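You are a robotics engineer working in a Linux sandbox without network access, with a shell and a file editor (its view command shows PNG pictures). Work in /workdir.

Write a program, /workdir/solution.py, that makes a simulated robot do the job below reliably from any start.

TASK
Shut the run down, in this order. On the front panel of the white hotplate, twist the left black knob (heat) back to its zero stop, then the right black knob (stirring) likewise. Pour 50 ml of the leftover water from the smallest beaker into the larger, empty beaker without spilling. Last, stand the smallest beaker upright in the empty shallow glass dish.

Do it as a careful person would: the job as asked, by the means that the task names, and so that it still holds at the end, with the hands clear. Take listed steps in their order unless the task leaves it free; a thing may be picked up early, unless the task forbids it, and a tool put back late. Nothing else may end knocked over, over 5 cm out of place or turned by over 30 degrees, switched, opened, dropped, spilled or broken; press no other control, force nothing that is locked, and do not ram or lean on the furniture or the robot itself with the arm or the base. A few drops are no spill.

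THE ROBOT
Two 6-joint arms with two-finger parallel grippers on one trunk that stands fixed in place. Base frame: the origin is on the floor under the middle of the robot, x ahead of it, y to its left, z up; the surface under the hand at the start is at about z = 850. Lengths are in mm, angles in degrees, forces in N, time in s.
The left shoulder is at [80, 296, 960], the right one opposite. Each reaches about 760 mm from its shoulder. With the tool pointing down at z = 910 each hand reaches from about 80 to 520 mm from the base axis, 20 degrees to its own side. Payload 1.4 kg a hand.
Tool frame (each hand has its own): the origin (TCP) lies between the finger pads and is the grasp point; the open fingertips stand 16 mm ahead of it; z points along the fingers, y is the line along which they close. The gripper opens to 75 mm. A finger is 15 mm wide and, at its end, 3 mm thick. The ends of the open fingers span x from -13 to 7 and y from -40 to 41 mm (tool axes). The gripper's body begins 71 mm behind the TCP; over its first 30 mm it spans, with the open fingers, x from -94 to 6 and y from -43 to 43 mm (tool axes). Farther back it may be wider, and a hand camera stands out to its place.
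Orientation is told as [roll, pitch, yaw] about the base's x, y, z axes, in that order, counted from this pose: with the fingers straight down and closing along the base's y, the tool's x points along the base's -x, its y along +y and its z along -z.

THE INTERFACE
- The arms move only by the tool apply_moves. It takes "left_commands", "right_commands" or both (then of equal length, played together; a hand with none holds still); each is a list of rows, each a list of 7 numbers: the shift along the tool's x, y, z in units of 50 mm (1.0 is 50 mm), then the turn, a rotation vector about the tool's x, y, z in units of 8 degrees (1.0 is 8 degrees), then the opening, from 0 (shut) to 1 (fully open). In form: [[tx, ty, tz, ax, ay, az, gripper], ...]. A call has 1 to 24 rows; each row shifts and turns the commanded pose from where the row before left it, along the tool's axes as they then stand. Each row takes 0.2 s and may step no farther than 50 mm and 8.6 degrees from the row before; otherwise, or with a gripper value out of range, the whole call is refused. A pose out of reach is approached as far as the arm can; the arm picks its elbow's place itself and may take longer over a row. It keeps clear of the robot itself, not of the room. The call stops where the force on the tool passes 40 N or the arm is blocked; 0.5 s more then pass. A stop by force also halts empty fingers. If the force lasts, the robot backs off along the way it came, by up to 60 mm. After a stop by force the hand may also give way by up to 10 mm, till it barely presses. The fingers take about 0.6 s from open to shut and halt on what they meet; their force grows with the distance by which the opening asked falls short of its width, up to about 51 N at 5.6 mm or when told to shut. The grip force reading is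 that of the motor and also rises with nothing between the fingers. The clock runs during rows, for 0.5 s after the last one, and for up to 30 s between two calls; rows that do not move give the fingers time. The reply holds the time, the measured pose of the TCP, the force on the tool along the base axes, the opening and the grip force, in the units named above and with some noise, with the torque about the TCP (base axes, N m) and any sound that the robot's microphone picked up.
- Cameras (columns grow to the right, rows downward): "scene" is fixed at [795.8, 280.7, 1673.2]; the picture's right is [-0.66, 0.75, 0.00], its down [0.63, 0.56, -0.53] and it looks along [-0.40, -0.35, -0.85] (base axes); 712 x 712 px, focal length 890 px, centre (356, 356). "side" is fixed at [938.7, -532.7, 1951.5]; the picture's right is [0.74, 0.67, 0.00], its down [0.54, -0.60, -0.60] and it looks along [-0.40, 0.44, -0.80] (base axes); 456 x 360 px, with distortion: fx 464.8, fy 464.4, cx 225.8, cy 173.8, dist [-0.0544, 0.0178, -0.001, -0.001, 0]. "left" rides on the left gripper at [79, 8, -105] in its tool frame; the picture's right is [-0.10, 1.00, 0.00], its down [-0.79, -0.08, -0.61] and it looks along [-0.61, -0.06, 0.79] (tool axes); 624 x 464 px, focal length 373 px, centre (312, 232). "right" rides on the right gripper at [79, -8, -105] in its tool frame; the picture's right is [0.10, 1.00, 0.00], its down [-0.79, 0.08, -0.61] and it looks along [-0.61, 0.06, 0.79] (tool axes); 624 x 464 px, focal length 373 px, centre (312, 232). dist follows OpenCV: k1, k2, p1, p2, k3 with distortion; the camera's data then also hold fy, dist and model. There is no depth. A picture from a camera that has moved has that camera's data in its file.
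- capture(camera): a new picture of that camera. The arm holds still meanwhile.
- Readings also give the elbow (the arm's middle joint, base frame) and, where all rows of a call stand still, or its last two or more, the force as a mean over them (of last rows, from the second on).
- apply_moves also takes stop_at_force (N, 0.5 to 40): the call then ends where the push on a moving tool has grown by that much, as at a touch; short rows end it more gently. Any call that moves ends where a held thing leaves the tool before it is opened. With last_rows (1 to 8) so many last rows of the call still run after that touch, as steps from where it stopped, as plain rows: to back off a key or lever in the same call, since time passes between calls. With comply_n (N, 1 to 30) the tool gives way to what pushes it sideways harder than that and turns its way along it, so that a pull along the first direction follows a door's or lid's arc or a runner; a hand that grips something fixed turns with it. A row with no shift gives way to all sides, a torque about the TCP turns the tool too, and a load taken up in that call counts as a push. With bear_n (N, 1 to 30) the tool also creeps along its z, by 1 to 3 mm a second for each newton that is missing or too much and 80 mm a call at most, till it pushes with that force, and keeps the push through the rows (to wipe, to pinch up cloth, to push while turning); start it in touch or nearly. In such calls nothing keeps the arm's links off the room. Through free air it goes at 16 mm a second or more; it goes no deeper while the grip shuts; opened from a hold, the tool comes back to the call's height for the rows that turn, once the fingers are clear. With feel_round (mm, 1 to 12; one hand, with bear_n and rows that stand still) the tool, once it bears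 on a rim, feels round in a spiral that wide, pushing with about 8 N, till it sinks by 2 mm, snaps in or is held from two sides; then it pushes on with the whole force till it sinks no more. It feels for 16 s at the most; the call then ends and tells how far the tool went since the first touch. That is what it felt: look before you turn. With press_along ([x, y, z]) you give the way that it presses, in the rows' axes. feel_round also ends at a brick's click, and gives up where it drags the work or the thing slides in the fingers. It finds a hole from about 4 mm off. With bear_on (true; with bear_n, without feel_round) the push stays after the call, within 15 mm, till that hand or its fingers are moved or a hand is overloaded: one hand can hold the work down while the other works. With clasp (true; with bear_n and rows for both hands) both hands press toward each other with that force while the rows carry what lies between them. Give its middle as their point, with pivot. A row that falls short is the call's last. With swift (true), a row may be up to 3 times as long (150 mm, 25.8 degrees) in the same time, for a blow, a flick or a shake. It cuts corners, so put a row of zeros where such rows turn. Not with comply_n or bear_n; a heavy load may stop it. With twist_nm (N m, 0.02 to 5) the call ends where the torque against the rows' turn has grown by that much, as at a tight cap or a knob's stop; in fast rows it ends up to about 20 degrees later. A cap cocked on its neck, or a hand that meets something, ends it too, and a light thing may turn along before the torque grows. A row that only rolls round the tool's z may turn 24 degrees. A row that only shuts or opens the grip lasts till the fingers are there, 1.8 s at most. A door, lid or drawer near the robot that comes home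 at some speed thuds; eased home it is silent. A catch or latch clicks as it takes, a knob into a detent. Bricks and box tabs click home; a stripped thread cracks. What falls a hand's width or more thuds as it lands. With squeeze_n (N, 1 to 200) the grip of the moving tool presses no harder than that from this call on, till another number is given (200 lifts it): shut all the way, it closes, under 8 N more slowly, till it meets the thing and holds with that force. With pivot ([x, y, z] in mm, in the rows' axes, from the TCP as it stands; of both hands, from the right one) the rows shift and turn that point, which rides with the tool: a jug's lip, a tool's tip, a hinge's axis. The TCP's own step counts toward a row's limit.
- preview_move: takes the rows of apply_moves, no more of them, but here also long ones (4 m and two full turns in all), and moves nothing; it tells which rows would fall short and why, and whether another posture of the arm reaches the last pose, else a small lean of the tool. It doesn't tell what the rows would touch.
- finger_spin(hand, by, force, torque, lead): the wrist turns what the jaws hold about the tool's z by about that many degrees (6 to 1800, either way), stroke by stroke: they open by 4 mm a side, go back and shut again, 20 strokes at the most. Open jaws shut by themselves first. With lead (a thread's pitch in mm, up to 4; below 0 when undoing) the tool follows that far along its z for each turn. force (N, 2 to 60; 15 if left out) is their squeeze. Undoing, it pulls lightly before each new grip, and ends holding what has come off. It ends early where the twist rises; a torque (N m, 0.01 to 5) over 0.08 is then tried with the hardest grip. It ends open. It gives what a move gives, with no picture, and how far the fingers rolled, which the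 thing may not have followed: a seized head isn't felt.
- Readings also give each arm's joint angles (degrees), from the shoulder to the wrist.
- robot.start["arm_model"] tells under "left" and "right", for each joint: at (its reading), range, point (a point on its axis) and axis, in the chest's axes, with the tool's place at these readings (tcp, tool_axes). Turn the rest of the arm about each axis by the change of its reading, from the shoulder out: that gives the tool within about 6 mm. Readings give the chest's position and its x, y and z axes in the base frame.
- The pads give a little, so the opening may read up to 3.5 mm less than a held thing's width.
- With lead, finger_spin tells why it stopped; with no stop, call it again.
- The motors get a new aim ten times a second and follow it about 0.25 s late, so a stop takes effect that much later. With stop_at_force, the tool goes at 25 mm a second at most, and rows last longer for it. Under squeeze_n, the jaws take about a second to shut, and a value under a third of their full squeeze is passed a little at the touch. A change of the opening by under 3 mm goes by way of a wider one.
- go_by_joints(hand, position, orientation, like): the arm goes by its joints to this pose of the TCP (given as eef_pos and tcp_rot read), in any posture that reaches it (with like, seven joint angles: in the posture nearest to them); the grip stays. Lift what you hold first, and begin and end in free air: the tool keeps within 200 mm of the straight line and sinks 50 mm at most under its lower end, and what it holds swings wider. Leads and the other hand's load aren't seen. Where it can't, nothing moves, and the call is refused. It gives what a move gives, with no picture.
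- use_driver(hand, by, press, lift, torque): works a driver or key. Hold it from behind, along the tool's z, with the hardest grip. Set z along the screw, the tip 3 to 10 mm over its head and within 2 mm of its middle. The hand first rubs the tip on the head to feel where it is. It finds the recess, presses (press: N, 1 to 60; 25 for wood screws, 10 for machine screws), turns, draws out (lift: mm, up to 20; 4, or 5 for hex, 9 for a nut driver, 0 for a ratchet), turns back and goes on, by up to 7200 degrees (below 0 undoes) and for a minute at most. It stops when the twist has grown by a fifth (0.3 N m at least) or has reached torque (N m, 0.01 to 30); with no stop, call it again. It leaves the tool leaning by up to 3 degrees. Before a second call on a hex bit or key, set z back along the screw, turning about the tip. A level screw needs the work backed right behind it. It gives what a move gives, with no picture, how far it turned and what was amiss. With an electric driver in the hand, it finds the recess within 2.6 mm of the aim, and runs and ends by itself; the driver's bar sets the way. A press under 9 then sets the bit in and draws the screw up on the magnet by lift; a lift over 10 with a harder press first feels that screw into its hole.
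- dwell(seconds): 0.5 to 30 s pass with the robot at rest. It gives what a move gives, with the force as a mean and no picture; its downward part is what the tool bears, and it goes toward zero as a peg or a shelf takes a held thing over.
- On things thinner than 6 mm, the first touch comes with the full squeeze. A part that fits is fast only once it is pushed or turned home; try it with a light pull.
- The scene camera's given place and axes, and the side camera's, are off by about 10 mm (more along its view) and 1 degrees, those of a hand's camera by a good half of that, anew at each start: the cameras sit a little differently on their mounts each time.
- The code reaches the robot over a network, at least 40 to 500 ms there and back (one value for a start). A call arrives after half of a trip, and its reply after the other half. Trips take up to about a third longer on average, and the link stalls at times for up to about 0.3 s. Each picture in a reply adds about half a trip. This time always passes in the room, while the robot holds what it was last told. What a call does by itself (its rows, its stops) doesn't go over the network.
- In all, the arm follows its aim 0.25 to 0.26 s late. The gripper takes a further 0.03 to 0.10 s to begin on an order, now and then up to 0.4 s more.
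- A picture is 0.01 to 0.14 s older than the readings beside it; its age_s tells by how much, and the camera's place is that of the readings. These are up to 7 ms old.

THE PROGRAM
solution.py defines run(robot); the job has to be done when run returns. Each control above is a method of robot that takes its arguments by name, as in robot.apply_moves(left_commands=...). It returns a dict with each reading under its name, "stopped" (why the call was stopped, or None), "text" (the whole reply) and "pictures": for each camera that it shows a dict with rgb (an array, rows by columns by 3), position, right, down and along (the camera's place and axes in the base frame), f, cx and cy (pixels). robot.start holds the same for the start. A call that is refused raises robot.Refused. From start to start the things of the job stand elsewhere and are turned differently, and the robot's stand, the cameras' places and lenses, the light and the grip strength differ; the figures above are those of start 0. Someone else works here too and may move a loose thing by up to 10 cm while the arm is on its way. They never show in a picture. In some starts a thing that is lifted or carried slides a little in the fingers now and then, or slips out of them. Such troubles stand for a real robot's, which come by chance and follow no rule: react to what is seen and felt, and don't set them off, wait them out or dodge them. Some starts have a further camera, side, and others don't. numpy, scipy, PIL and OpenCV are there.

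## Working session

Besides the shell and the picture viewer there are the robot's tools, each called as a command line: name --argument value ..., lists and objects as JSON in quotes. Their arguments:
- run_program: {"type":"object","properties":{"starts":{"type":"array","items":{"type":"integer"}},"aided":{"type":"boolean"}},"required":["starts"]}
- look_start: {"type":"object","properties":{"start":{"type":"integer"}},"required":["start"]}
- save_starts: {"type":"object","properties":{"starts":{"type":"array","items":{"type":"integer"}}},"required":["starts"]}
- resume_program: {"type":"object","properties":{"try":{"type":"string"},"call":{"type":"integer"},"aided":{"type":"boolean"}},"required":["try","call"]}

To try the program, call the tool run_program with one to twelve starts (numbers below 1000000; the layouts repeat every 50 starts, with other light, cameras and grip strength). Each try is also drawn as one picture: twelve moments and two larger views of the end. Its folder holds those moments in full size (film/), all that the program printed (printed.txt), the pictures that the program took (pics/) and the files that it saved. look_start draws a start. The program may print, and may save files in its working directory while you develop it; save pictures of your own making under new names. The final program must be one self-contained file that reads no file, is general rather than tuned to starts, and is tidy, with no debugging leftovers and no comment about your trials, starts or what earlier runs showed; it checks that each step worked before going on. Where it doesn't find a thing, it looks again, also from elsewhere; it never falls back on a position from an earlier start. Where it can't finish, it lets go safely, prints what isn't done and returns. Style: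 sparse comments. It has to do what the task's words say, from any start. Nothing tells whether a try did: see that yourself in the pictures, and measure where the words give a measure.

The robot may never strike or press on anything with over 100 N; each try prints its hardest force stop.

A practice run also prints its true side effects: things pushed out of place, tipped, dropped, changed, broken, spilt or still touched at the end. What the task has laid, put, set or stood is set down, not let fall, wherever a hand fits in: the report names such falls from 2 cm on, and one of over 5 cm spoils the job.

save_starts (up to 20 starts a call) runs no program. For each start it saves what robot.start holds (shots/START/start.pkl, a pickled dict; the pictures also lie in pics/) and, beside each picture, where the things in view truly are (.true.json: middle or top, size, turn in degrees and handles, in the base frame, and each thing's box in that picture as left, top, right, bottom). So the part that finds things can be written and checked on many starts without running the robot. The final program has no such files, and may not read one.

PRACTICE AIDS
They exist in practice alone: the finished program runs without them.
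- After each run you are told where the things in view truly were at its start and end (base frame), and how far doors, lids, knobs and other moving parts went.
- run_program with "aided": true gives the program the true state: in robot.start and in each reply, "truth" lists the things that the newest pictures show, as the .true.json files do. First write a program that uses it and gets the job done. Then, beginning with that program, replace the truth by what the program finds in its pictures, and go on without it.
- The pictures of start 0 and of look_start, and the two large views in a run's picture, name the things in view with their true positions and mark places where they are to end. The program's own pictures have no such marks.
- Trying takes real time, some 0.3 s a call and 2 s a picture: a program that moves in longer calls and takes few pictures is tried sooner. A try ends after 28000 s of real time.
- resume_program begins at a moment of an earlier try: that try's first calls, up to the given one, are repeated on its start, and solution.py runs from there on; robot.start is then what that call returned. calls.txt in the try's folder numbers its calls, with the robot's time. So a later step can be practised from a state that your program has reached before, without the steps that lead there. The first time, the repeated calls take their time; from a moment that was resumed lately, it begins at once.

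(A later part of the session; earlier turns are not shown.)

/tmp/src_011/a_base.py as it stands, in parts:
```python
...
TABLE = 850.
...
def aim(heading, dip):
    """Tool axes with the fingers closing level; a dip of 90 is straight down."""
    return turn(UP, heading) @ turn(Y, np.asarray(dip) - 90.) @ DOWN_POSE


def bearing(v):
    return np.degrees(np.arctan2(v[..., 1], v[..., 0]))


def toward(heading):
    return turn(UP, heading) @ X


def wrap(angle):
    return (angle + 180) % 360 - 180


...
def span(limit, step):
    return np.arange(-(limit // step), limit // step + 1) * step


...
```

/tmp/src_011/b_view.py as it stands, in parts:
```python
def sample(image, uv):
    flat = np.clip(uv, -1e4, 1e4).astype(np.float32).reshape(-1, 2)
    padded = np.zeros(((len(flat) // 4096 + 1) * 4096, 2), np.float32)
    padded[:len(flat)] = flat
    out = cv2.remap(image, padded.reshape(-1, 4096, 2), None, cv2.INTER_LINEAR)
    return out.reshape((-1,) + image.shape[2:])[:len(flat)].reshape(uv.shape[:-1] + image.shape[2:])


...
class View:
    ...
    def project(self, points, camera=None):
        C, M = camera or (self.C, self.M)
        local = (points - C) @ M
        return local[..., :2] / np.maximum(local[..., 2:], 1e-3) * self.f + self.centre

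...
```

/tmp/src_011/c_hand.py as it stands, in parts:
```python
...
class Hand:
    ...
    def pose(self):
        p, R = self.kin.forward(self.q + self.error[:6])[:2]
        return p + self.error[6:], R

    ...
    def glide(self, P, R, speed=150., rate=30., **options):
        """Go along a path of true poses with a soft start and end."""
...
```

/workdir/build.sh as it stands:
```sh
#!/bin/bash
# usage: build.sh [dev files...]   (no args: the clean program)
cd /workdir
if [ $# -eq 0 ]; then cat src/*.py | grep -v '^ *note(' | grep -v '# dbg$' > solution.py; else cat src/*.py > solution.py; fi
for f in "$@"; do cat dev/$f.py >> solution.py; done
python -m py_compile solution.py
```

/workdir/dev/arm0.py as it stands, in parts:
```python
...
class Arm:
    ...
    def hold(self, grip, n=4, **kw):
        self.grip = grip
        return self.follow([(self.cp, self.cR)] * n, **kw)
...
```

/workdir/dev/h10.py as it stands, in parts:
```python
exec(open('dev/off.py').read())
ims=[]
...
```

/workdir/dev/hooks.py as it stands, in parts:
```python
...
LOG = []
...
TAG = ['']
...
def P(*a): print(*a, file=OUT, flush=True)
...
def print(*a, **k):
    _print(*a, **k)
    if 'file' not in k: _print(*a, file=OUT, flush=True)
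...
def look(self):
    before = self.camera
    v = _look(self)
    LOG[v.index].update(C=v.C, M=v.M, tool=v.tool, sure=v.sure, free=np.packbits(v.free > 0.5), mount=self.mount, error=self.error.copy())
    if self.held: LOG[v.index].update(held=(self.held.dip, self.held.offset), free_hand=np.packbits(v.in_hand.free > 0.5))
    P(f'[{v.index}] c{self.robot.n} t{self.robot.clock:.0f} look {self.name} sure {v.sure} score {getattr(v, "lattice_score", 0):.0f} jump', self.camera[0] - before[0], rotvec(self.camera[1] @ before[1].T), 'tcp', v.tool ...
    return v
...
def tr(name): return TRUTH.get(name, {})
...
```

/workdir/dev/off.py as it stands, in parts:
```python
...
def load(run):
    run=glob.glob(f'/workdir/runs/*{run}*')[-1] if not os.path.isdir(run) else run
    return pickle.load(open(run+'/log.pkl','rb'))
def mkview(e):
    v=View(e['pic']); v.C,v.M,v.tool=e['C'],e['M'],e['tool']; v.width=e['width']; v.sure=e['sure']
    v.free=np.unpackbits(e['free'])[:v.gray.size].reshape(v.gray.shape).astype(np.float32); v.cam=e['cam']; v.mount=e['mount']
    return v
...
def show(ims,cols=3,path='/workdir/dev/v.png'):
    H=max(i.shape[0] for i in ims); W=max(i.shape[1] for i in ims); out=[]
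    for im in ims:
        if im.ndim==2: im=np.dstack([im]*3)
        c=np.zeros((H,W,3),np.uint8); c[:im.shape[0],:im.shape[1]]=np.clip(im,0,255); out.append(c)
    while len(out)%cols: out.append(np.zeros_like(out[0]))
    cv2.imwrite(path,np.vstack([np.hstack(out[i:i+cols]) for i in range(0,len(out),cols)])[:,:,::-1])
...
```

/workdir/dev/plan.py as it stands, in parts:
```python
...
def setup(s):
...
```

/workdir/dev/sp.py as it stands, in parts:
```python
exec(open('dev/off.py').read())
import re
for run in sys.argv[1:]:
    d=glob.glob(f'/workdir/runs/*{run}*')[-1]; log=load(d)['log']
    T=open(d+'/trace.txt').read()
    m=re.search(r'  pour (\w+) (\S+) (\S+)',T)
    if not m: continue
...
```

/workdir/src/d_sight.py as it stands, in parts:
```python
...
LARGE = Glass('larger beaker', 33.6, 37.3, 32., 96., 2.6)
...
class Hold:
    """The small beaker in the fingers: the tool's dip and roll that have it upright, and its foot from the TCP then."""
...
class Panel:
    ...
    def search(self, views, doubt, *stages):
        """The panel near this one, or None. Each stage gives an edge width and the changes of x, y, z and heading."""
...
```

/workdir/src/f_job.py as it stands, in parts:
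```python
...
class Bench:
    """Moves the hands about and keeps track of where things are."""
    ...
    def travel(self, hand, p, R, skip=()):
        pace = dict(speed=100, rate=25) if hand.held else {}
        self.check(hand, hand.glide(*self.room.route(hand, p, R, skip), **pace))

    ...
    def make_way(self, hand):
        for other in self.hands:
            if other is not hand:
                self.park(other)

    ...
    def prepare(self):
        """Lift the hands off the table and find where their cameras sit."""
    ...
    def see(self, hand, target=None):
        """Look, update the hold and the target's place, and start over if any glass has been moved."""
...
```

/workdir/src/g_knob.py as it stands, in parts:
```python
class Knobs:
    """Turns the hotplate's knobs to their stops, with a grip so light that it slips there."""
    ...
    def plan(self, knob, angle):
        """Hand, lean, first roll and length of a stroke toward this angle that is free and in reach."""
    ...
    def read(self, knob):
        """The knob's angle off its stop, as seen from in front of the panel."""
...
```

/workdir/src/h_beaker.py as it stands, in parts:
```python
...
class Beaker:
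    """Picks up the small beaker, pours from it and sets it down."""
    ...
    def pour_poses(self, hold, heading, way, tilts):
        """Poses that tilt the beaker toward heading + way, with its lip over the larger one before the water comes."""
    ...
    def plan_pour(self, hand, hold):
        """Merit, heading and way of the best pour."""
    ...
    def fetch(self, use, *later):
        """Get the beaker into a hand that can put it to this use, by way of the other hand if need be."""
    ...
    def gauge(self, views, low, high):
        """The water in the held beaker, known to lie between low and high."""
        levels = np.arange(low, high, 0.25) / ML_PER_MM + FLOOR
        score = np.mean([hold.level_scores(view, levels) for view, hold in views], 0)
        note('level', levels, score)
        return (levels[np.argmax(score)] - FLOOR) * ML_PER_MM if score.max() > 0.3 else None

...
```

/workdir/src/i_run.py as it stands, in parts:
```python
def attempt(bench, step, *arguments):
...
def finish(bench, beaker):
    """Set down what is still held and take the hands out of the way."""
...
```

```bash
cd /workdir && sed -n '/pick/,$p' runs/013_start76/trace.txt | cut -c1-200 | head -70; python -c "
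import pickle
L=pickle.load(open('runs/013_start76/log.pkl','rb'))['log']
print([(i,e['cam'],e['tag']) for i,e in enumerate(L)])"
```

```text
  pick 127.15 right Hold(41.0,[  3.   0. -40.]) 19.57
      c22 t53.0 right rows 9 p [ 417.1 -174.7  948.8] qerr [ 0.2  0.1 -0.3 -0.  -0.   0.1] bias [-0.1  0.1  0.1 -0.3 -0.1 -0.1] F [-6.5 -2.6 -2.2] w 75.0
[8] c23 t53 look right sure True score 120 jump [ 1.5 -0.2  0.5] [ 0.1 -0.1 -0.1] tcp [ 418.7 -175.1  949.5]
  track larger beaker [592.5 -41. ] c 0.50 seen 0.80 err [6.5 0. ] 
  track small beaker [ 496.  -145.5] c 0.50 seen 1.00 err [ 2.  -1.5] TARGET
  track dish [445.5  16. ] c 0.47 seen 0.69 err [ 1.5 -2. ] 
      c24 t56.5 right rows 9 p [ 441.3 -165.3  891. ] qerr [ 0.   0.2 -0.1  0.1 -0.1 -0.1] bias [ 0.   0.2 -0.  -0.3 -0.1 -0. ] F [-0.1 -1.3  1.3] w 75.0
[9] c25 t56 look right sure True score 52 jump [ 0.8 -0.8  0. ] [ 0.1 -0.  -0.1] tcp [ 442.2 -166.3  891.2]
  track larger beaker [593.5 -40. ] c 0.24 seen 0.61 err [7.5 1. ] 
  track small beaker [ 500.  -144.5] c 0.46 seen 1.00 err [ 6.  -0.5] TARGET
  track dish [447.5  17. ] c 0.46 seen 0.57 err [ 3.5 -1. ] 
      c26 t59.9 right rows 8 p [ 498.1 -145.   889.5] qerr [-0.1 -0.2 -0.1  0.5 -0.1  0.4] bias [ 0.   0.3 -0.1 -0.2 -0.2 -0.1] F [-4.5 -1.4 -0.1] w 75.0
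[10] c27 t60 look right sure True score 51 jump [-0.3  0.4  0.4] [ 0.   0.1 -0.1] tcp [ 497.9 -144.8  889.7]
  track larger beaker [589.5 -44.5] c 0.27 seen 0.69 err [ 3.5 -3.5] 
  track small beaker [ 498.5 -145. ] c 0.48 seen 1.00 err [ 4.5 -1. ] TARGET
      c28 t62.9 right rows 6 p [ 498.3 -144.7  890.2] qerr [-0.1 -0.2  0.1  0.4 -0.2  0.3] bias [-0.   0.2 -0.1 -0.  -0.2  0.1] F [-2.1 -2.5  1. ] w 51.9
  closed 51.90
      c29 t65.4 right rows 8 p [ 499.9 -144.2  931. ] qerr [-0.1 -0.3  0.5 -0.3 -0.3  0. ] bias [-0.   0.2 -0.1 -0.  -0.2  0.1] F [-0.4  0.1 -3.1] w 51.9
[11] c30 t65 look right sure True score 93 jump [-0.7  0.7 -0.7] [-0.1  0.1  0.3] tcp [ 498.9 -143.   929.9]
  refit Hold(40.8,[  0.1   1.  -40.2]) 0.47 Hold(39.8,[  0.6   1.  -40.2]) 0.50
  refit Hold(40.8,[  0.1   1.  -40.2]) 0.47 Hold(40.8,[  0.1   1.  -40. ]) 0.50
  hold Hold(40.8,[  0.1   1.  -40.2]) 0.47 centre [ 498.6 -142.1  925.2] tilt 0.56 err [ 3.6 -0.1  0.2] true tilt 0
  track larger beaker [587.5 -46. ] c 0.58 seen 0.31 err [ 1.5 -5. ] 
  pour right 46.02 65
      c31 t71.0 right rows 9 p [ 570.4 -174.3 1017.4] qerr [ 0.   0.6 -0.2  0.4  0.2 -0. ] bias [-0.1  0.1  0.1 -0.1 -0.3  0.1] F [-7.4  0.4 -3.7] w 51.9
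[12] c33 t73 look right sure True score 73 jump [0.  1.9 0.3] [0.  0.  0.1] tcp [ 570.3 -172.3 1017.8]
  refit Hold(40.8,[  0.6   0.  -39.9]) 0.50 Hold(40.8,[  0.6   0.  -39.9]) 0.50
  refit Hold(40.8,[  0.6   0.  -39.9]) 0.50 Hold(41.8,[ -0.9  -0.5 -40.1]) 0.52
  hold Hold(40.8,[  0.6   0.  -39.9]) 0.50 centre [ 570.7 -171.8 1013.4] tilt 0.74 err [ 3.7  0.2 -0.6] true tilt 1
  track larger beaker [588. -44.] c 0.57 seen 0.61 err [ 2. -3.] TARGET
      c34 t76.7 right rows 6 p [ 619.3 -126.2  992.1] qerr [ 0.1  0.4  0.1  0.1  0.3 -0. ] bias [-0.1  0.4 -0.   0.  -0.2  0.1] F [-14.2  -1.1  -5.1] w 51.9
[13] c36 t79 look right sure True score 62 jump [-0.1 -0.3 -0. ] [-0.1  0.  -0.3] tcp [ 619.7 -126.9  991.9]
  refit Hold(40.8,[  0.6   0.  -39.9]) 0.44 Hold(39.8,[  0.1   0.  -39.9]) 0.46
  refit Hold(40.8,[  0.6   0.  -39.9]) 0.44 Hold(40.8,[ -0.4  -0.5 -40. ]) 0.46
  hold Hold(40.8,[  0.6   0.  -39.9]) 0.44 centre [ 620.2 -126.4  987.5] tilt 0.55 err [ 4.2  0.6 -0.5] true tilt 0
  track larger beaker [587.  -41.5] c 0.57 seen 0.70 err [ 1.  -0.5] TARGET
  level [(66.8, 0.85), (51.8, -0.17), (74.0, -0.24), (99.8, -0.34)]
side (np.float64(40.0), (array([448.7, -93.5, 955. ]), array([[-0.6, -0.2,  0.8],
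       [-0.1,  1. ,  0.1],
       [-0.8,  0. , -0.6]])))
      c37 t84.3 left rows 14 p [448.6 -92.6 957.1] qerr [ 0.1  0.3 -0.  -0.2  0.1 -0.1] bias [-0.1  0.1 -0.   0.  -0.1 -0. ] F [-3.   8.6 -2.1] w 75.0
  STOP right 38 None ['right hand out of reach, approached as far as the arm can: row 10 (row 10: the arm would meet the other arm; short by 8.0 mm and 3.0 degrees)'] [ 612.7 -111.7  988.4] [-0.9 -0.9
      c38 t87.2 right rows 17 p [ 612.7 -111.7  988.4] qerr [0. 0. 0. 0. 0. 0.] bias [-0.   0.5  0.   0.1 -0.1  0. ] F [-0.9 -0.9 -3.7] w 51.9
  STOP right 40 None ['right hand out of reach, approached as far as the arm can: row 6 (row 6: the arm would meet the other arm; short by 6.0 mm and 1.0 degrees)'] [ 612.6  -98.9 1011.6] [-1.  -1.7 -
      c40 t89.9 right rows 26 p [ 612.6  -98.9 1011.6] qerr [0. 0. 0. 0. 0. 0.] bias [-0.   0.5  0.   0.1 -0.1  0. ] F [-1.  -1.7 -2.5] w 51.9
  STOP right 42 None ['right hand out of reach, approached as far as the arm can: row 2 (row 2: the arm would meet the other arm; short by 5.0 mm and 1.0 degrees)'] [ 613.8  -98.5 1013. ] [ 2.9 -0.4 -
      c42 t91.8 right rows 26 p [ 613.8  -98.5 1013. ] qerr [0. 0. 0. 0. 0. 0.] bias [-0.   0.5  0.   0.1 -0.1  0. ] F [ 2.9 -0.4 -0.8] w 51.9
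  STOP right 44 None ['right hand out of reach, approached as far as the arm can: row 2 (row 2: the arm would meet the other arm; short by 5.0 mm and 1.0 degrees)'] [ 613.6  -98.  1013.1] [ 2.4  0.3 -
      c44 t93.6 right rows 29 p [ 613.6  -98.  1013.1] qerr [0. 0. 0. 0. 0. 0.] bias [-0.   0.5  0.   0.1 -0.1  0. ] F [ 2.4  0.3 -1. ] w 51.9
  STOP right 46 None ['right hand out of reach, approached as far as the arm can: row 1 (row 1: the arm would meet the other arm; short by 3.0 mm and 1.0 degrees)'] [ 613.7  -97.8 1013.1] [3.8 1.6 1. 
      c46 t95.2 right rows 32 p [ 613.7  -97.8 1013.1] qerr [0. 0. 0. 0. 0. 0.] bias [-0.   0.5  0.   0.1 -0.1  0. ] F [3.8 1.6 1. ] w 51.9
  STOP right 48 None ['right hand out of reach, approached as far as the arm can: row 2 (row 2: the arm would meet the other arm; short by 4.0 mm and 1.0 degrees)'] [ 613.6  -97.6 1013.1] [ 3.8  1.  -
      c48 t97.1 right rows 36 p [ 613.6  -97.6 1013.1] qerr [0. 0. 0. 0. 0. 0.] bias [-0.   0.5  0.   0.1 -0.1  0. ] F [ 3.8  1.  -0.7] w 51.9
  STOP right 50 None ['right hand out of reach, approached as far as the arm can: row 2 (row 2: the arm would meet the other arm; short by 4.0 mm and 1.0 degrees)'] [ 613.5  -97.5 1013.2] [ 2.6 -0.5 -
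      c50 t99.1 right rows 39 p [ 613.5  -97.5 1013.2] qerr [0. 0. 0. 0. 0. 0.] bias [-0.   0.5  0.   0.1 -0.1  0. ] F [ 2.6 -0.5 -0.6] w 51.9
  STOP right 52 None ['right hand out of reach, approached as far as the arm can: row 2 (row 2: the arm would meet the other arm; short by 4.0 mm and 1.0 degrees)'] [ 613.5  -97.4 1013.2] [ 3.4  0.6 -
      c52 t101.0 right rows 43 p [ 613.5  -97.4 1013.2] qerr [0. 0. 0. 0. 0. 0.] bias [-0.   0.5  0.   0.1 -0.1  0. ] F [ 3.4  0.6 -0.5] w 51.9
  STOP right 55 None ['right hand out of reach, approached as far as the arm can: row 2 (row 2: the arm would meet the other arm; short by 3.0 mm and 1.0 degrees)'] [ 613.1  -97.1 1013. ] [ 2.9  0.8 -
      c55 t105.2 right rows 51 p [ 613.1  -97.1 1013. ] qerr [0. 0. 0. 0. 0. 0.] bias [-0.   0.5  0.   0.1 -0.1  0. ] F [ 2.9  0.8 -0.1] w 51.9
  STOP right 58 None ['right hand out of reach, approached as far as the arm can: row 2 (row 2: the arm would meet the other arm; short by 3.0 mm and 1.0 degrees)'] [ 613.   -96.8 1013. ] [-0.6 -1.2 -
      c58 t109.4 right rows 51 p [ 613.   -96.8 1013. ] qerr [0. 0. 0. 0. 0. 0.] bias [-0.   0.5  0.   0.1 -0.1  0. ] F [-0.6 -1.2 -2.4] w 51.9
  STOP right 60 None ['right hand out of reach, approached as far as the arm can: row 2 (row 2: the arm would meet the other arm; short by 10.0 mm and 2.0 degrees)'] [ 613.   -96.7 1013.1] [-0.8 -0.3 
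      c60 t111.3 right rows 14 p [ 613.   -96.7 1013.1] qerr [0. 0. 0. 0. 0. 0.] bias [-0.   0.5  0.   0.1 -0.1  0. ] F [-0.8 -0.3 -2.6] w 51.9
  STOP right 62 None ['right hand out of reach, approached as far as the arm can: row 1 (row 1: the arm would meet the other arm; short by 4.0 mm and 1.0 degrees)'] [ 612.7  -96.6 1013.3] [-1.8 -0.9 -
      c62 t112.9 right rows 13 p [ 612.7  -96.6 1013.3] qerr [0. 0. 0. 0. 0. 0.] bias [-0.   0.5  0.   0.1 -0.1  0. ] F [-1.8 -0.9 -1.7] w 51.9
  STOP left 64 None ['left hand out of reach, approached as far as the arm can: row 1 (row 1: the arm would meet the other arm; short by 9.0 mm and 1.0 degrees)'] [446.8 -91.  955.8] [-2.1  4.  -0.7]
      c64 t114.8 left rows 16 p [446.8 -91.  955.8] qerr [0. 0. 0. 0. 0. 0.] bias [-0.1  0.2 -0.  -0.  -0.1 -0. ] F [-2.1  4.  -0.7] w 75.0
Starting the step over: the left arm was stopped on its way.
  STOP left 65 None ['left hand out of reach, approached as far as the arm can: row 2 (row 2: the arm would meet the other arm; short by 7.0 mm and 0.0 degrees)'] [446.8 -91.1 955.8] [-1.5  4.1 -1. ]
      c65 t116.0 left rows 5 p [446.8 -91.1 955.8] qerr [0. 0. 0. 0. 0. 0.] bias [-0.1  0.2 -0.  -0.  -0.1 -0. ] F [-1.5  4.1 -1. ] w 75.0
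[(0, 'left', ''), (1, 'left', ''), (2, 'right', ''), (3, 'right', ''), (4, 'right', ''), (5, 'right', ''), (6, 'left', ''), (7, 'left', ''), (8, 'right', ''), (9, 'right', ''), (10, 'right', ''), (11, 'right', ''), (12, 'right', ''), (13, 'right', ''), (14, 'left', '22.5 t87.2'), (15, 'left', '27.7 t89.9'), (16, 'left', '28.1 t91.8'), (17, 'left', '28.2 t93.6'), (18, 'left', '28.2 t95.2'), (19, 'left', '28.2 t97.1'), (20, 'left', '28.2 t99.1'), (21, 'left', '28.2 t101.0'), (22, 'left', '28.2 t105.2'), (23, 'left', '28.2 t109.4'), (24, 'left', '28.2 t111.3'), (25, 'left', '28.2 t112.9')]
```

```bash
cd /workdir && cat > dev/x7.py <<'EOF'

import os, re
START = int(re.search(r'start(\d+)', os.getcwd() + ' start0')[1])
P('cwd', os.getcwd(), START)
VARIANTS = {0: (4, [0]), 1: (10, [0]), 2: (25, [0]), 3: (10, [-10, 0]), 4: (1.5, [0])}
def tip(self, hand, heading, way, goal):
    bench = self.bench
    rate, stages = VARIANTS[(START // 50) % 5]
    def tilt(): return np.degrees(np.arccos((hand.pose[1] @ hand.held.axes)[2, 2]))
    def sweep(end, rate):
        hand.glide(*self.pour_poses(hand.held, heading, way, np.linspace(tilt(), end, 20)[1:]), rate=rate)
        P('  tilt', round(end, 1), round(tilt(), 1), tr('small beaker').get('tilt'))
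    P('VARIANT', rate, stages, 'spout off', round(wrap(tr('small beaker').get('yaw', 0) - heading - way)))
    for s in stages:
        sweep(40, 15)
        bench.see(hand)
        sweep(goal + s, rate)
        hand.robot.dwell(seconds=3)
        bench.see(hand)
        sweep(goal + s, rate)
        sweep(0, 15)
        if s:
            hand.robot.dwell(seconds=3)
            self.gauge([(bench.see(hand), hand.held)], 15, 45)
    self.site = hand, heading, way
Beaker.tip = tip
def main(robot):
    bench = Bench(robot)
    knobs, beaker = Knobs(bench), Beaker(bench)
    bench.prepare()
    attempt(bench, beaker.pour)
    attempt(bench, beaker.stand_in_dish)
    hand, heading, way = beaker.site
    bench.make_way(hand)
    spot = bench.room.spot[LARGE] - toward(heading + way)[:2] * 50
    hd = bearing(spot - hand.kin.foot[:2])
    bench.travel(hand, np.r_[spot - toward(hd)[:2] * 50, 975], aim(hd, 85))
    TAG[0] = 'site'
    v = hand.look()
    LOG[-1]['spot'] = spot
    finish(bench, beaker)
    print('water', beaker.at_first, beaker.water)
EOF
cat > dev/site.py <<'EOF'
exec(open('dev/off.py').read())
ims=[]
for run in sys.argv[1:]:
    d=glob.glob(f'/workdir/runs/*{run}')[-1]
    e=[e for e in load(d)['log'] if e['tag']=='site'][0]; v=mkview(e); s=e['spot']
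    g=span(95,0.38); Pn=np.stack(np.broadcast_arrays(s[0]-g[:,None],s[1]-g,TABLE),-1)
    im=sample(v.rgb,v.project(Pn)); im=(255*np.clip(im/150.,0,1)**(1/1.1)).astype(np.uint8)
    cv2.putText(im,run,(5,20),0,.7,(0,255,0),2); ims.append(im)
    os.system(f"grep -E 'VARIANT|  tilt|level|pour ' {d}/trace.txt | cut -c1-110 | tr '\n' ';'; echo")
show(ims,3)
EOF
./build.sh hooks x7
```

```text
(no output)
```

run_program --starts '[270,320,370,420,470]' --aided true

```text
start 270: the program ran to its end; ended at 201 s after 85 calls; force stops 0; side effects: none; picture: runs/014_start270/film.png
truly, at the start (base frame, mm): heat knob middle [714.0, 188.0, 922.0], turned to 90.0 degrees (shut 0.0, open 280.0); stirring speed knob middle [714.0, 142.0, 922.0], turned to 90.0 degrees (shut 0.0, open 280.0); small beaker middle [617.0, 112.0, 886.0], turned 24.0 degrees; medium beaker middle [599.0, -110.0, 898.0], turned -52.0 degrees; petri dish middle [473.0, 210.0, 857.0], turned -132.0 degrees; red crocodile clip middle [671.0, -471.0, 855.0], turned 0.0 degrees; purge tube connector middle [782.0, 165.0, 1019.0], turned -90.0 degrees; hotplate stirrer middle [808.0, 165.0, 1051.0], turned -90.0 degrees
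truly, at the end (base frame, mm): heat knob middle [714.0, 188.0, 922.0], turned to 90.0 degrees (shut 0.0, open 280.0); stirring speed knob middle [714.0, 142.0, 922.0], turned to 90.0 degrees (shut 0.0, open 280.0); small beaker middle [472.0, 209.0, 890.0], turned 33.0 degrees; medium beaker middle [599.0, -110.0, 898.0], turned -52.0 degrees; petri dish middle [473.0, 210.0, 857.0], turned -132.0 degrees; red crocodile clip middle [671.0, -471.0, 855.0], turned 0.0 degrees
truly, parts that move: heat knob turns from 0 (shut) to 280 (open) degrees: 90 at the start, 90 to 90 on the way, 90 at the end; stirring speed knob turns from 0 (shut) to 280 (open) degrees: 90 at the start, 90 to 90 on the way, 90 at the end; boss head clamp slides from -40 (shut) to 60 (open) mm: -20 at the start, -20 to -20 on the way, -20 at the end; clamp thumb screw turns from 0 (shut) to 180 (open) degrees: 0 at the start, 0 to 0 on the way, 0 at the end
water 67.0 14.75

start 320: the program ran to its end; ended at 214 s after 89 calls; force stops 0; side effects: none; picture: runs/014_start320/film.png
truly, at the start (base frame, mm): heat knob middle [714.0, 188.0, 922.0], turned to 90.0 degrees (shut 0.0, open 280.0); stirring speed knob middle [714.0, 142.0, 922.0], turned to 90.0 degrees (shut 0.0, open 280.0); small beaker middle [617.0, 112.0, 886.0], turned 24.0 degrees; medium beaker middle [599.0, -110.0, 898.0], turned -52.0 degrees; petri dish middle [473.0, 210.0, 857.0], turned -132.0 degrees; purge tube connector middle [782.0, 165.0, 1019.0], turned -90.0 degrees; hotplate stirrer middle [808.0, 165.0, 1051.0], turned -90.0 degrees
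truly, at the end (base frame, mm): heat knob middle [714.0, 188.0, 922.0], turned to 90.0 degrees (shut 0.0, open 280.0); stirring speed knob middle [714.0, 142.0, 922.0], turned to 90.0 degrees (shut 0.0, open 280.0); small beaker middle [474.0, 211.0, 890.0], turned 32.0 degrees; medium beaker middle [599.0, -110.0, 898.0], turned -52.0 degrees; petri dish middle [474.0, 211.0, 857.0], turned -132.0 degrees; red crocodile clip middle [671.0, -471.0, 855.0], turned 0.0 degrees
truly, parts that move: heat knob turns from 0 (shut) to 280 (open) degrees: 90 at the start, 90 to 90 on the way, 90 at the end; stirring speed knob turns from 0 (shut) to 280 (open) degrees: 90 at the start, 90 to 90 on the way, 90 at the end; boss head clamp slides from -40 (shut) to 60 (open) mm: -20 at the start, -20 to -20 on the way, -20 at the end; clamp thumb screw turns from 0 (shut) to 180 (open) degrees: 0 at the start, 0 to 0 on the way, 0 at the end
water 68.0 16.25

start 370: the program ran to its end; ended at 193 s after 87 calls; force stops 0; side effects: none; picture: runs/014_start370/film.png
truly, at the start (base frame, mm): heat knob middle [714.0, 188.0, 922.0], turned to 90.0 degrees (shut 0.0, open 280.0); stirring speed knob middle [714.0, 142.0, 922.0], turned to 90.0 degrees (shut 0.0, open 280.0); small beaker middle [617.0, 112.0, 886.0], turned 24.0 degrees; medium beaker middle [599.0, -110.0, 898.0], turned -52.0 degrees; petri dish middle [473.0, 210.0, 857.0], turned -132.0 degrees; red crocodile clip middle [671.0, -471.0, 855.0], turned 0.0 degrees; purge tube connector middle [782.0, 165.0, 1019.0], turned -90.0 degrees; hotplate stirrer middle [808.0, 165.0, 1051.0], turned -90.0 degrees
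truly, at the end (base frame, mm): heat knob middle [714.0, 188.0, 922.0], turned to 90.0 degrees (shut 0.0, open 280.0); stirring speed knob middle [714.0, 142.0, 922.0], turned to 90.0 degrees (shut 0.0, open 280.0); small beaker middle [471.0, 208.0, 890.0], turned 33.0 degrees; medium beaker middle [599.0, -110.0, 898.0], turned -52.0 degrees; petri dish middle [473.0, 210.0, 857.0], turned -133.0 degrees; red crocodile clip middle [671.0, -471.0, 855.0], turned 0.0 degrees
truly, parts that move: heat knob turns from 0 (shut) to 280 (open) degrees: 90 at the start, 90 to 90 on the way, 90 at the end; stirring speed knob turns from 0 (shut) to 280 (open) degrees: 90 at the start, 90 to 90 on the way, 90 at the end; boss head clamp slides from -40 (shut) to 60 (open) mm: -20 at the start, -20 to -20 on the way, -20 at the end; clamp thumb screw turns from 0 (shut) to 180 (open) degrees: 0 at the start, 0 to 0 on the way, 0 at the end
water 68.5 13.749999999999998

start 420: the program ran to its end; ended at 226 s after 97 calls; force stops 0; side effects: none; picture: runs/014_start420/film.png
truly, at the start (base frame, mm): heat knob middle [714.0, 188.0, 922.0], turned to 90.0 degrees (shut 0.0, open 280.0); stirring speed knob middle [714.0, 142.0, 922.0], turned to 90.0 degrees (shut 0.0, open 280.0); small beaker middle [617.0, 112.0, 886.0], turned 24.0 degrees; medium beaker middle [599.0, -110.0, 898.0], turned -52.0 degrees; petri dish middle [473.0, 210.0, 857.0], turned -132.0 degrees; purge tube connector middle [782.0, 165.0, 1019.0], turned -90.0 degrees; hotplate stirrer middle [808.0, 165.0, 1051.0], turned -90.0 degrees
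truly, at the end (base frame, mm): heat knob middle [714.0, 188.0, 922.0], turned to 90.0 degrees (shut 0.0, open 280.0); stirring speed knob middle [714.0, 142.0, 922.0], turned to 90.0 degrees (shut 0.0, open 280.0); small beaker middle [472.0, 209.0, 890.0], turned 33.0 degrees; medium beaker middle [599.0, -110.0, 898.0], turned -52.0 degrees; petri dish middle [474.0, 211.0, 857.0], turned -132.0 degrees; red crocodile clip middle [671.0, -471.0, 855.0], turned 0.0 degrees
truly, parts that move: heat knob turns from 0 (shut) to 280 (open) degrees: 90 at the start, 90 to 90 on the way, 90 at the end; stirring speed knob turns from 0 (shut) to 280 (open) degrees: 90 at the start, 90 to 90 on the way, 90 at the end; boss head clamp slides from -40 (shut) to 60 (open) mm: -20 at the start, -20 to -20 on the way, -20 at the end; clamp thumb screw turns from 0 (shut) to 180 (open) degrees: 0 at the start, 0 to 0 on the way, 0 at the end
water 68.5 17.0

start 470: the program ran to its end; ended at 212 s after 85 calls; force stops 0; side effects: none; picture: runs/014_start470/film.png
truly, at the start (base frame, mm): heat knob middle [714.0, 188.0, 922.0], turned to 90.0 degrees (shut 0.0, open 280.0); stirring speed knob middle [714.0, 142.0, 922.0], turned to 90.0 degrees (shut 0.0, open 280.0); small beaker middle [617.0, 112.0, 886.0], turned 24.0 degrees; medium beaker middle [599.0, -110.0, 898.0], turned -52.0 degrees; petri dish middle [473.0, 210.0, 857.0], turned -132.0 degrees; red crocodile clip middle [671.0, -471.0, 855.0], turned 0.0 degrees; purge tube connector middle [782.0, 165.0, 1019.0], turned -90.0 degrees; hotplate stirrer middle [808.0, 165.0, 1051.0], turned -90.0 degrees
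truly, at the end (base frame, mm): heat knob middle [714.0, 188.0, 922.0], turned to 90.0 degrees (shut 0.0, open 280.0); stirring speed knob middle [714.0, 142.0, 922.0], turned to 90.0 degrees (shut 0.0, open 280.0); small beaker middle [474.0, 209.0, 890.0], turned 33.0 degrees; medium beaker middle [599.0, -110.0, 898.0], turned -52.0 degrees; petri dish middle [473.0, 210.0, 857.0], turned -132.0 degrees; red crocodile clip middle [671.0, -471.0, 855.0], turned 0.0 degrees
truly, parts that move: heat knob turns from 0 (shut) to 280 (open) degrees: 90 at the start, 90 to 90 on the way, 90 at the end; stirring speed knob turns from 0 (shut) to 280 (open) degrees: 90 at the start, 90 to 90 on the way, 90 at the end; boss head clamp slides from -40 (shut) to 60 (open) mm: -20 at the start, -20 to -20 on the way, -20 at the end; clamp thumb screw turns from 0 (shut) to 180 (open) degrees: 0 at the start, 0 to 0 on the way, 0 at the end
water 69.0 17.75
```

```bash
cd /workdir && head -1 runs/014_start270/trace.txt; python dev/site.py 014_start270 014_start320 014_start370 014_start420 014_start470
```

```text
cwd /workdir/runs/014_start270 270
  pour right -0.44 -55;  level [(67.0, 0.87), (99.8, -0.02), (79.0, -0.16), (52.3, -0.2)];VARIANT 4 [0] spout off 31;  tilt 40 39.6 39;  tilt 75.6 75.3 75;  tilt 75.6 75.6 75;  tilt 0 0.1 0;  level [(14.8, 0.76), (26.8, 0.16), (24.2, 0.13)];
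  pour right 39.56 55;  level [(68.0, 0.47), (56.5, -0.23), (81.2, -0.26), (92.8, -0.26)];VARIANT 10 [0] spout off -80;  tilt 40 39.7 40;  tilt 75.0 74.7 75;  tilt 75.0 75.8 76;  tilt 0 0.4 1;  level [(16.2, 0.75), (26.5, 0.26)];
  pour right 39.55 55;  level [(68.5, 0.53), (93.2, -0.25), (55.2, -0.26), (99.8, -0.29)];VARIANT 25 [0] spout off -79;  tilt 40 39.8 40;  tilt 74.7 74.5 75;  tilt 74.7 75.1 75;  tilt 0 0.8 1;  level [(13.7, 0.76), (25.5, 0.3)];
  pour right 59.48 45;  level [(68.5, 0.51), (95.8, -0.1), (87.0, -0.12), (99.8, -0.15)];VARIANT 10 [-10, 0] spout off -68;  tilt 40 39.8 39;  tilt 64.7 64.2 64;  tilt 64.7 64.6 64;  tilt 0 1.0 1;  level [(36.0, 0.63), (41.2, 0.36), (29.2, 0.22), (19.2, 0.12)];  tilt 40 39.7 39;  tilt 74.7 74.6 74;  tilt 74.7 75.2 74;  tilt 0 0.5 1;  level [(17.0, 0.74), (23.5, 0.29), (8.5, 0.26), (28.3, 0.2)];
  pour right 39.51 55;  level [(69.0, 0.64), (53.0, -0.11), (50.0, -0.15), (94.8, -0.28)];VARIANT 1.5 [0] spout off -79;  tilt 40 39.8 39;  tilt 74.4 74.4 74;  tilt 74.4 74.6 74;  tilt 0 0.4 0;  level [(17.8, 0.66), (26.5, 0.39)];
```

View /workdir/dev/v.png

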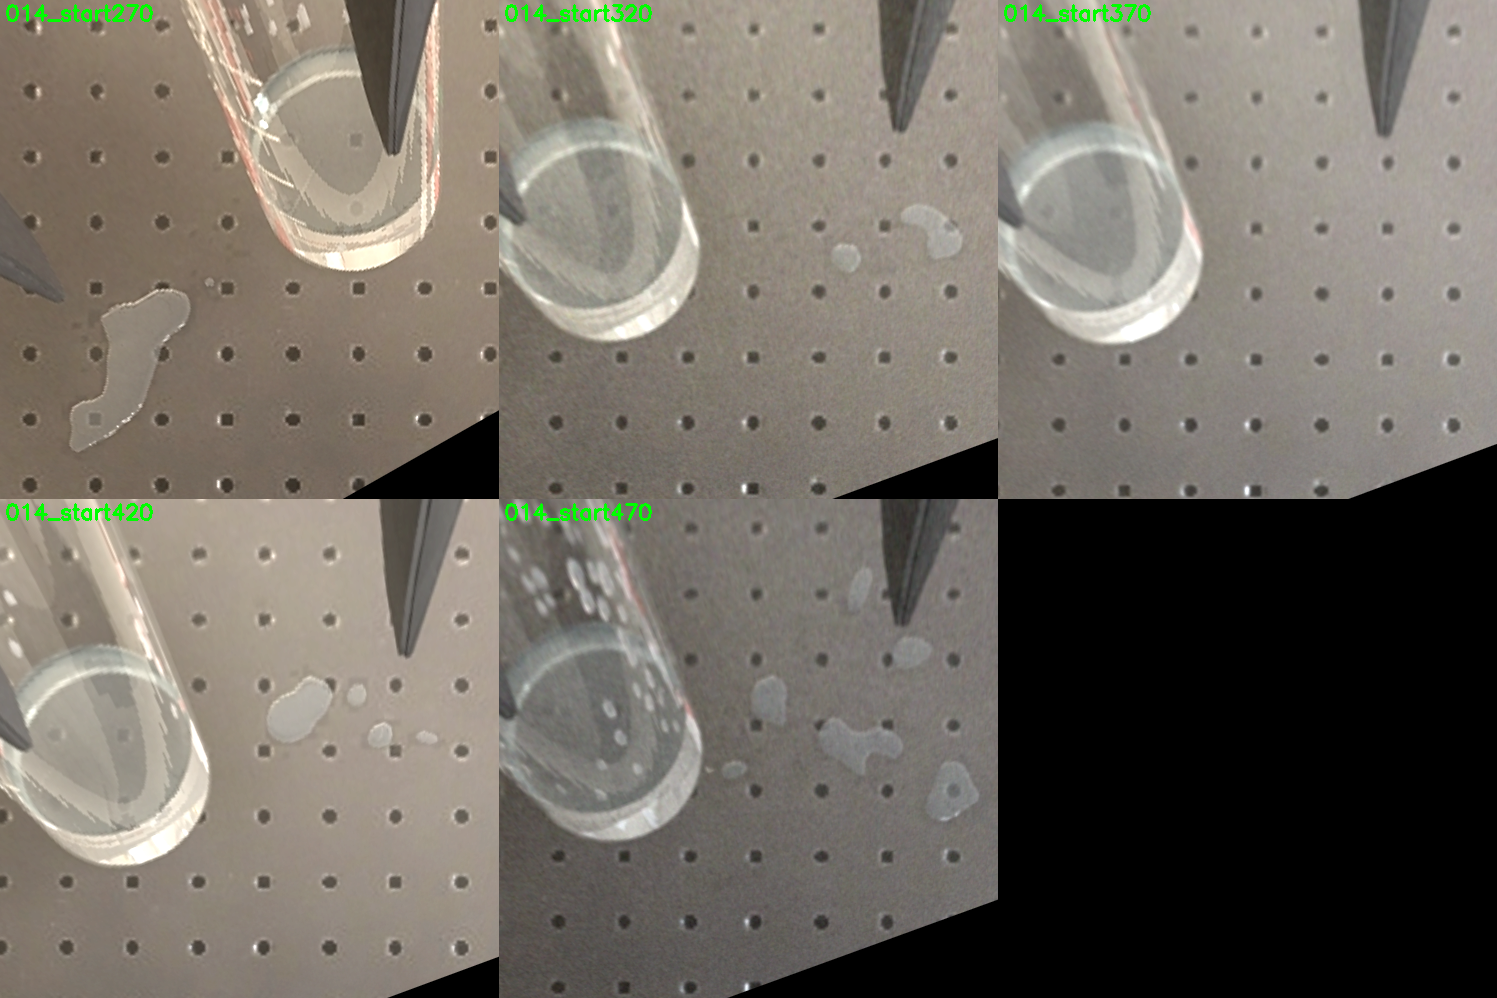

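```bash
cd /workdir && cat > dev/plan5.py <<'EOF'
exec(open('dev/plan.py').read().split("if __name__")[0])
class Done(Exception): pass
for s in range(40):
    b=setup(s); B=Beaker(b); B.at_first=B.water=68
    T={}
    for f in glob.glob(f'shots/{s}/pics/*.true.json'):
        for t in json.load(open(f))['things']: T.setdefault(t['name'],t)
    def pick(hand,hold,heading):
        m,hd,way=B.plan_pour(hand,hold)
        print(s,hand.name,hold.dip,'pick %.0f'%heading,*(('pour %.0f'%hd,way,'spout off %.0f'%wrap(T['small beaker']['yaw']-heading-way)) if way else ('relay',)),end=' | ' if s%2==0 else '\n',flush=True)
        raise Done
    B.pick=pick
    try: B.fetch(B.plan_pour,B.plan_dish)
    except Done: pass
EOF
python dev/plan5.py
```

```text
0 right 41 pick -7 pour 23 45 spout off -133 | 1 right 41 pick 23 pour 42 45 spout off 56
2 right 41 pick 36 pour 26 45 spout off -16 | 3 right 41 pick 37 pour 33 45 spout off 110
4 right 41 pick 35 pour 33 45 spout off -43 | 5 right 36 pick 32 pour 34 55 spout off 42
6 right 41 pick 27 pour 53 45 spout off 149 | 7 right 36 pick 28 pour 17 45 spout off 23
8 left 41 pick -21 relay | 9 right 41 pick -40 pour 35 45 spout off 7
10 right 36 pick 34 pour 23 45 spout off 125 | 11 right 41 pick -5 pour 29 45 spout off -32
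12 left 47 pick -14 pour -22 65 spout off -12 | 13 right 41 pick 23 pour 46 45 spout off -92
14 right 41 pick 26 pour 39 55 spout off -151 | 15 left 41 pick -29 pour -31 75 spout off -124
16 right 41 pick -28 pour 39 45 spout off 72 | 17 left 41 pick -88 pour -33 65 spout off 113
18 left 41 pick -18 pour -14 55 spout off 0 | 19 right 36 pick 33 pour 24 45 spout off 126
20 left 47 pick -14 relay | 21 right 41 pick 72 pour 24 45 spout off -131
22 right 47 pick -28 pour 43 45 spout off 25 | 23 right 41 pick 19 pour 22 45 spout off 46
24 right 41 pick 25 pour 39 45 spout off -133 | 25 right 41 pick 6 pour 36 45 spout off 148
26 right 41 pick 20 pour 46 65 spout off 30 | 27 left 47 pick -24 relay
28 right 41 pick 17 pour 23 45 spout off -23 | 29 right 36 pick 9 pour 49 45 spout off -68
30 right 41 pick 26 pour 34 45 spout off 15 | 31 right 41 pick 37 pour 48 45 spout off 8
32 right 41 pick 31 pour 46 45 spout off -73 | 33 right 36 pick 19 pour 47 45 spout off -150
34 right 47 pick -20 pour 52 45 spout off 53 | 35 left 36 pick -50 pour -30 75 spout off -74
36 right 41 pick 30 pour 35 45 spout off 168 | 37 right 41 pick 45 pour 28 45 spout off -77
38 right 41 pick 33 pour 54 45 spout off 85 | 39 right 41 pick 22 pour 49 45 spout off 64
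```

```bash
cd /workdir && python - <<'EOF'
s=open('dev/x7.py').read()
s=s.replace("VARIANTS = {0: (4, [0]), 1: (10, [0]), 2: (25, [0]), 3: (10, [-10, 0]), 4: (1.5, [0])}","VARIANTS = {3: (24, [-13, -2]), 4: (24, [-2])}")
s=s.replace('''        sweep(40, 15)
        bench.see(hand)
        sweep(goal + s, rate)
        hand.robot.dwell(seconds=3)
        bench.see(hand)
        sweep(goal + s, rate)
        sweep(0, 15)
        if s:
            hand.robot.dwell(seconds=3)
            self.gauge([(bench.see(hand), hand.held)], 15, 45)
''','''        sweep(38, 15)
        bench.see(hand)
        sweep(goal + s, rate)
        hand.robot.dwell(seconds=2)
        bench.see(hand)
        sweep(0, 20)
        if s < -5:
            hand.robot.dwell(seconds=3)
            self.gauge([(bench.see(hand), hand.held)], 25, 50)
''')
open('dev/x7.py','w').write(s)
s=open('dev/site.py').read()
s=s[:s.index('    os.system')]+'''    import re
    T=open(d+'/trace.txt').read()
    print(run,re.findall(r'  pour (.*)',T),re.findall(r'VARIANT (.*)',T),'tilt',[x for x in re.findall(r'hold Hold.* tilt (\\S+) err.*tilt (\\S+)',T) if float(x[0])>50],'level',re.findall(r'level \\[(\\(.*?\\))',T))
show(ims,4)
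'''
s=s.replace('span(95,0.38)','span(95,0.5)')
open('dev/site.py','w').write(s)
EOF
./build.sh hooks x7
```

```text
(no output)
```

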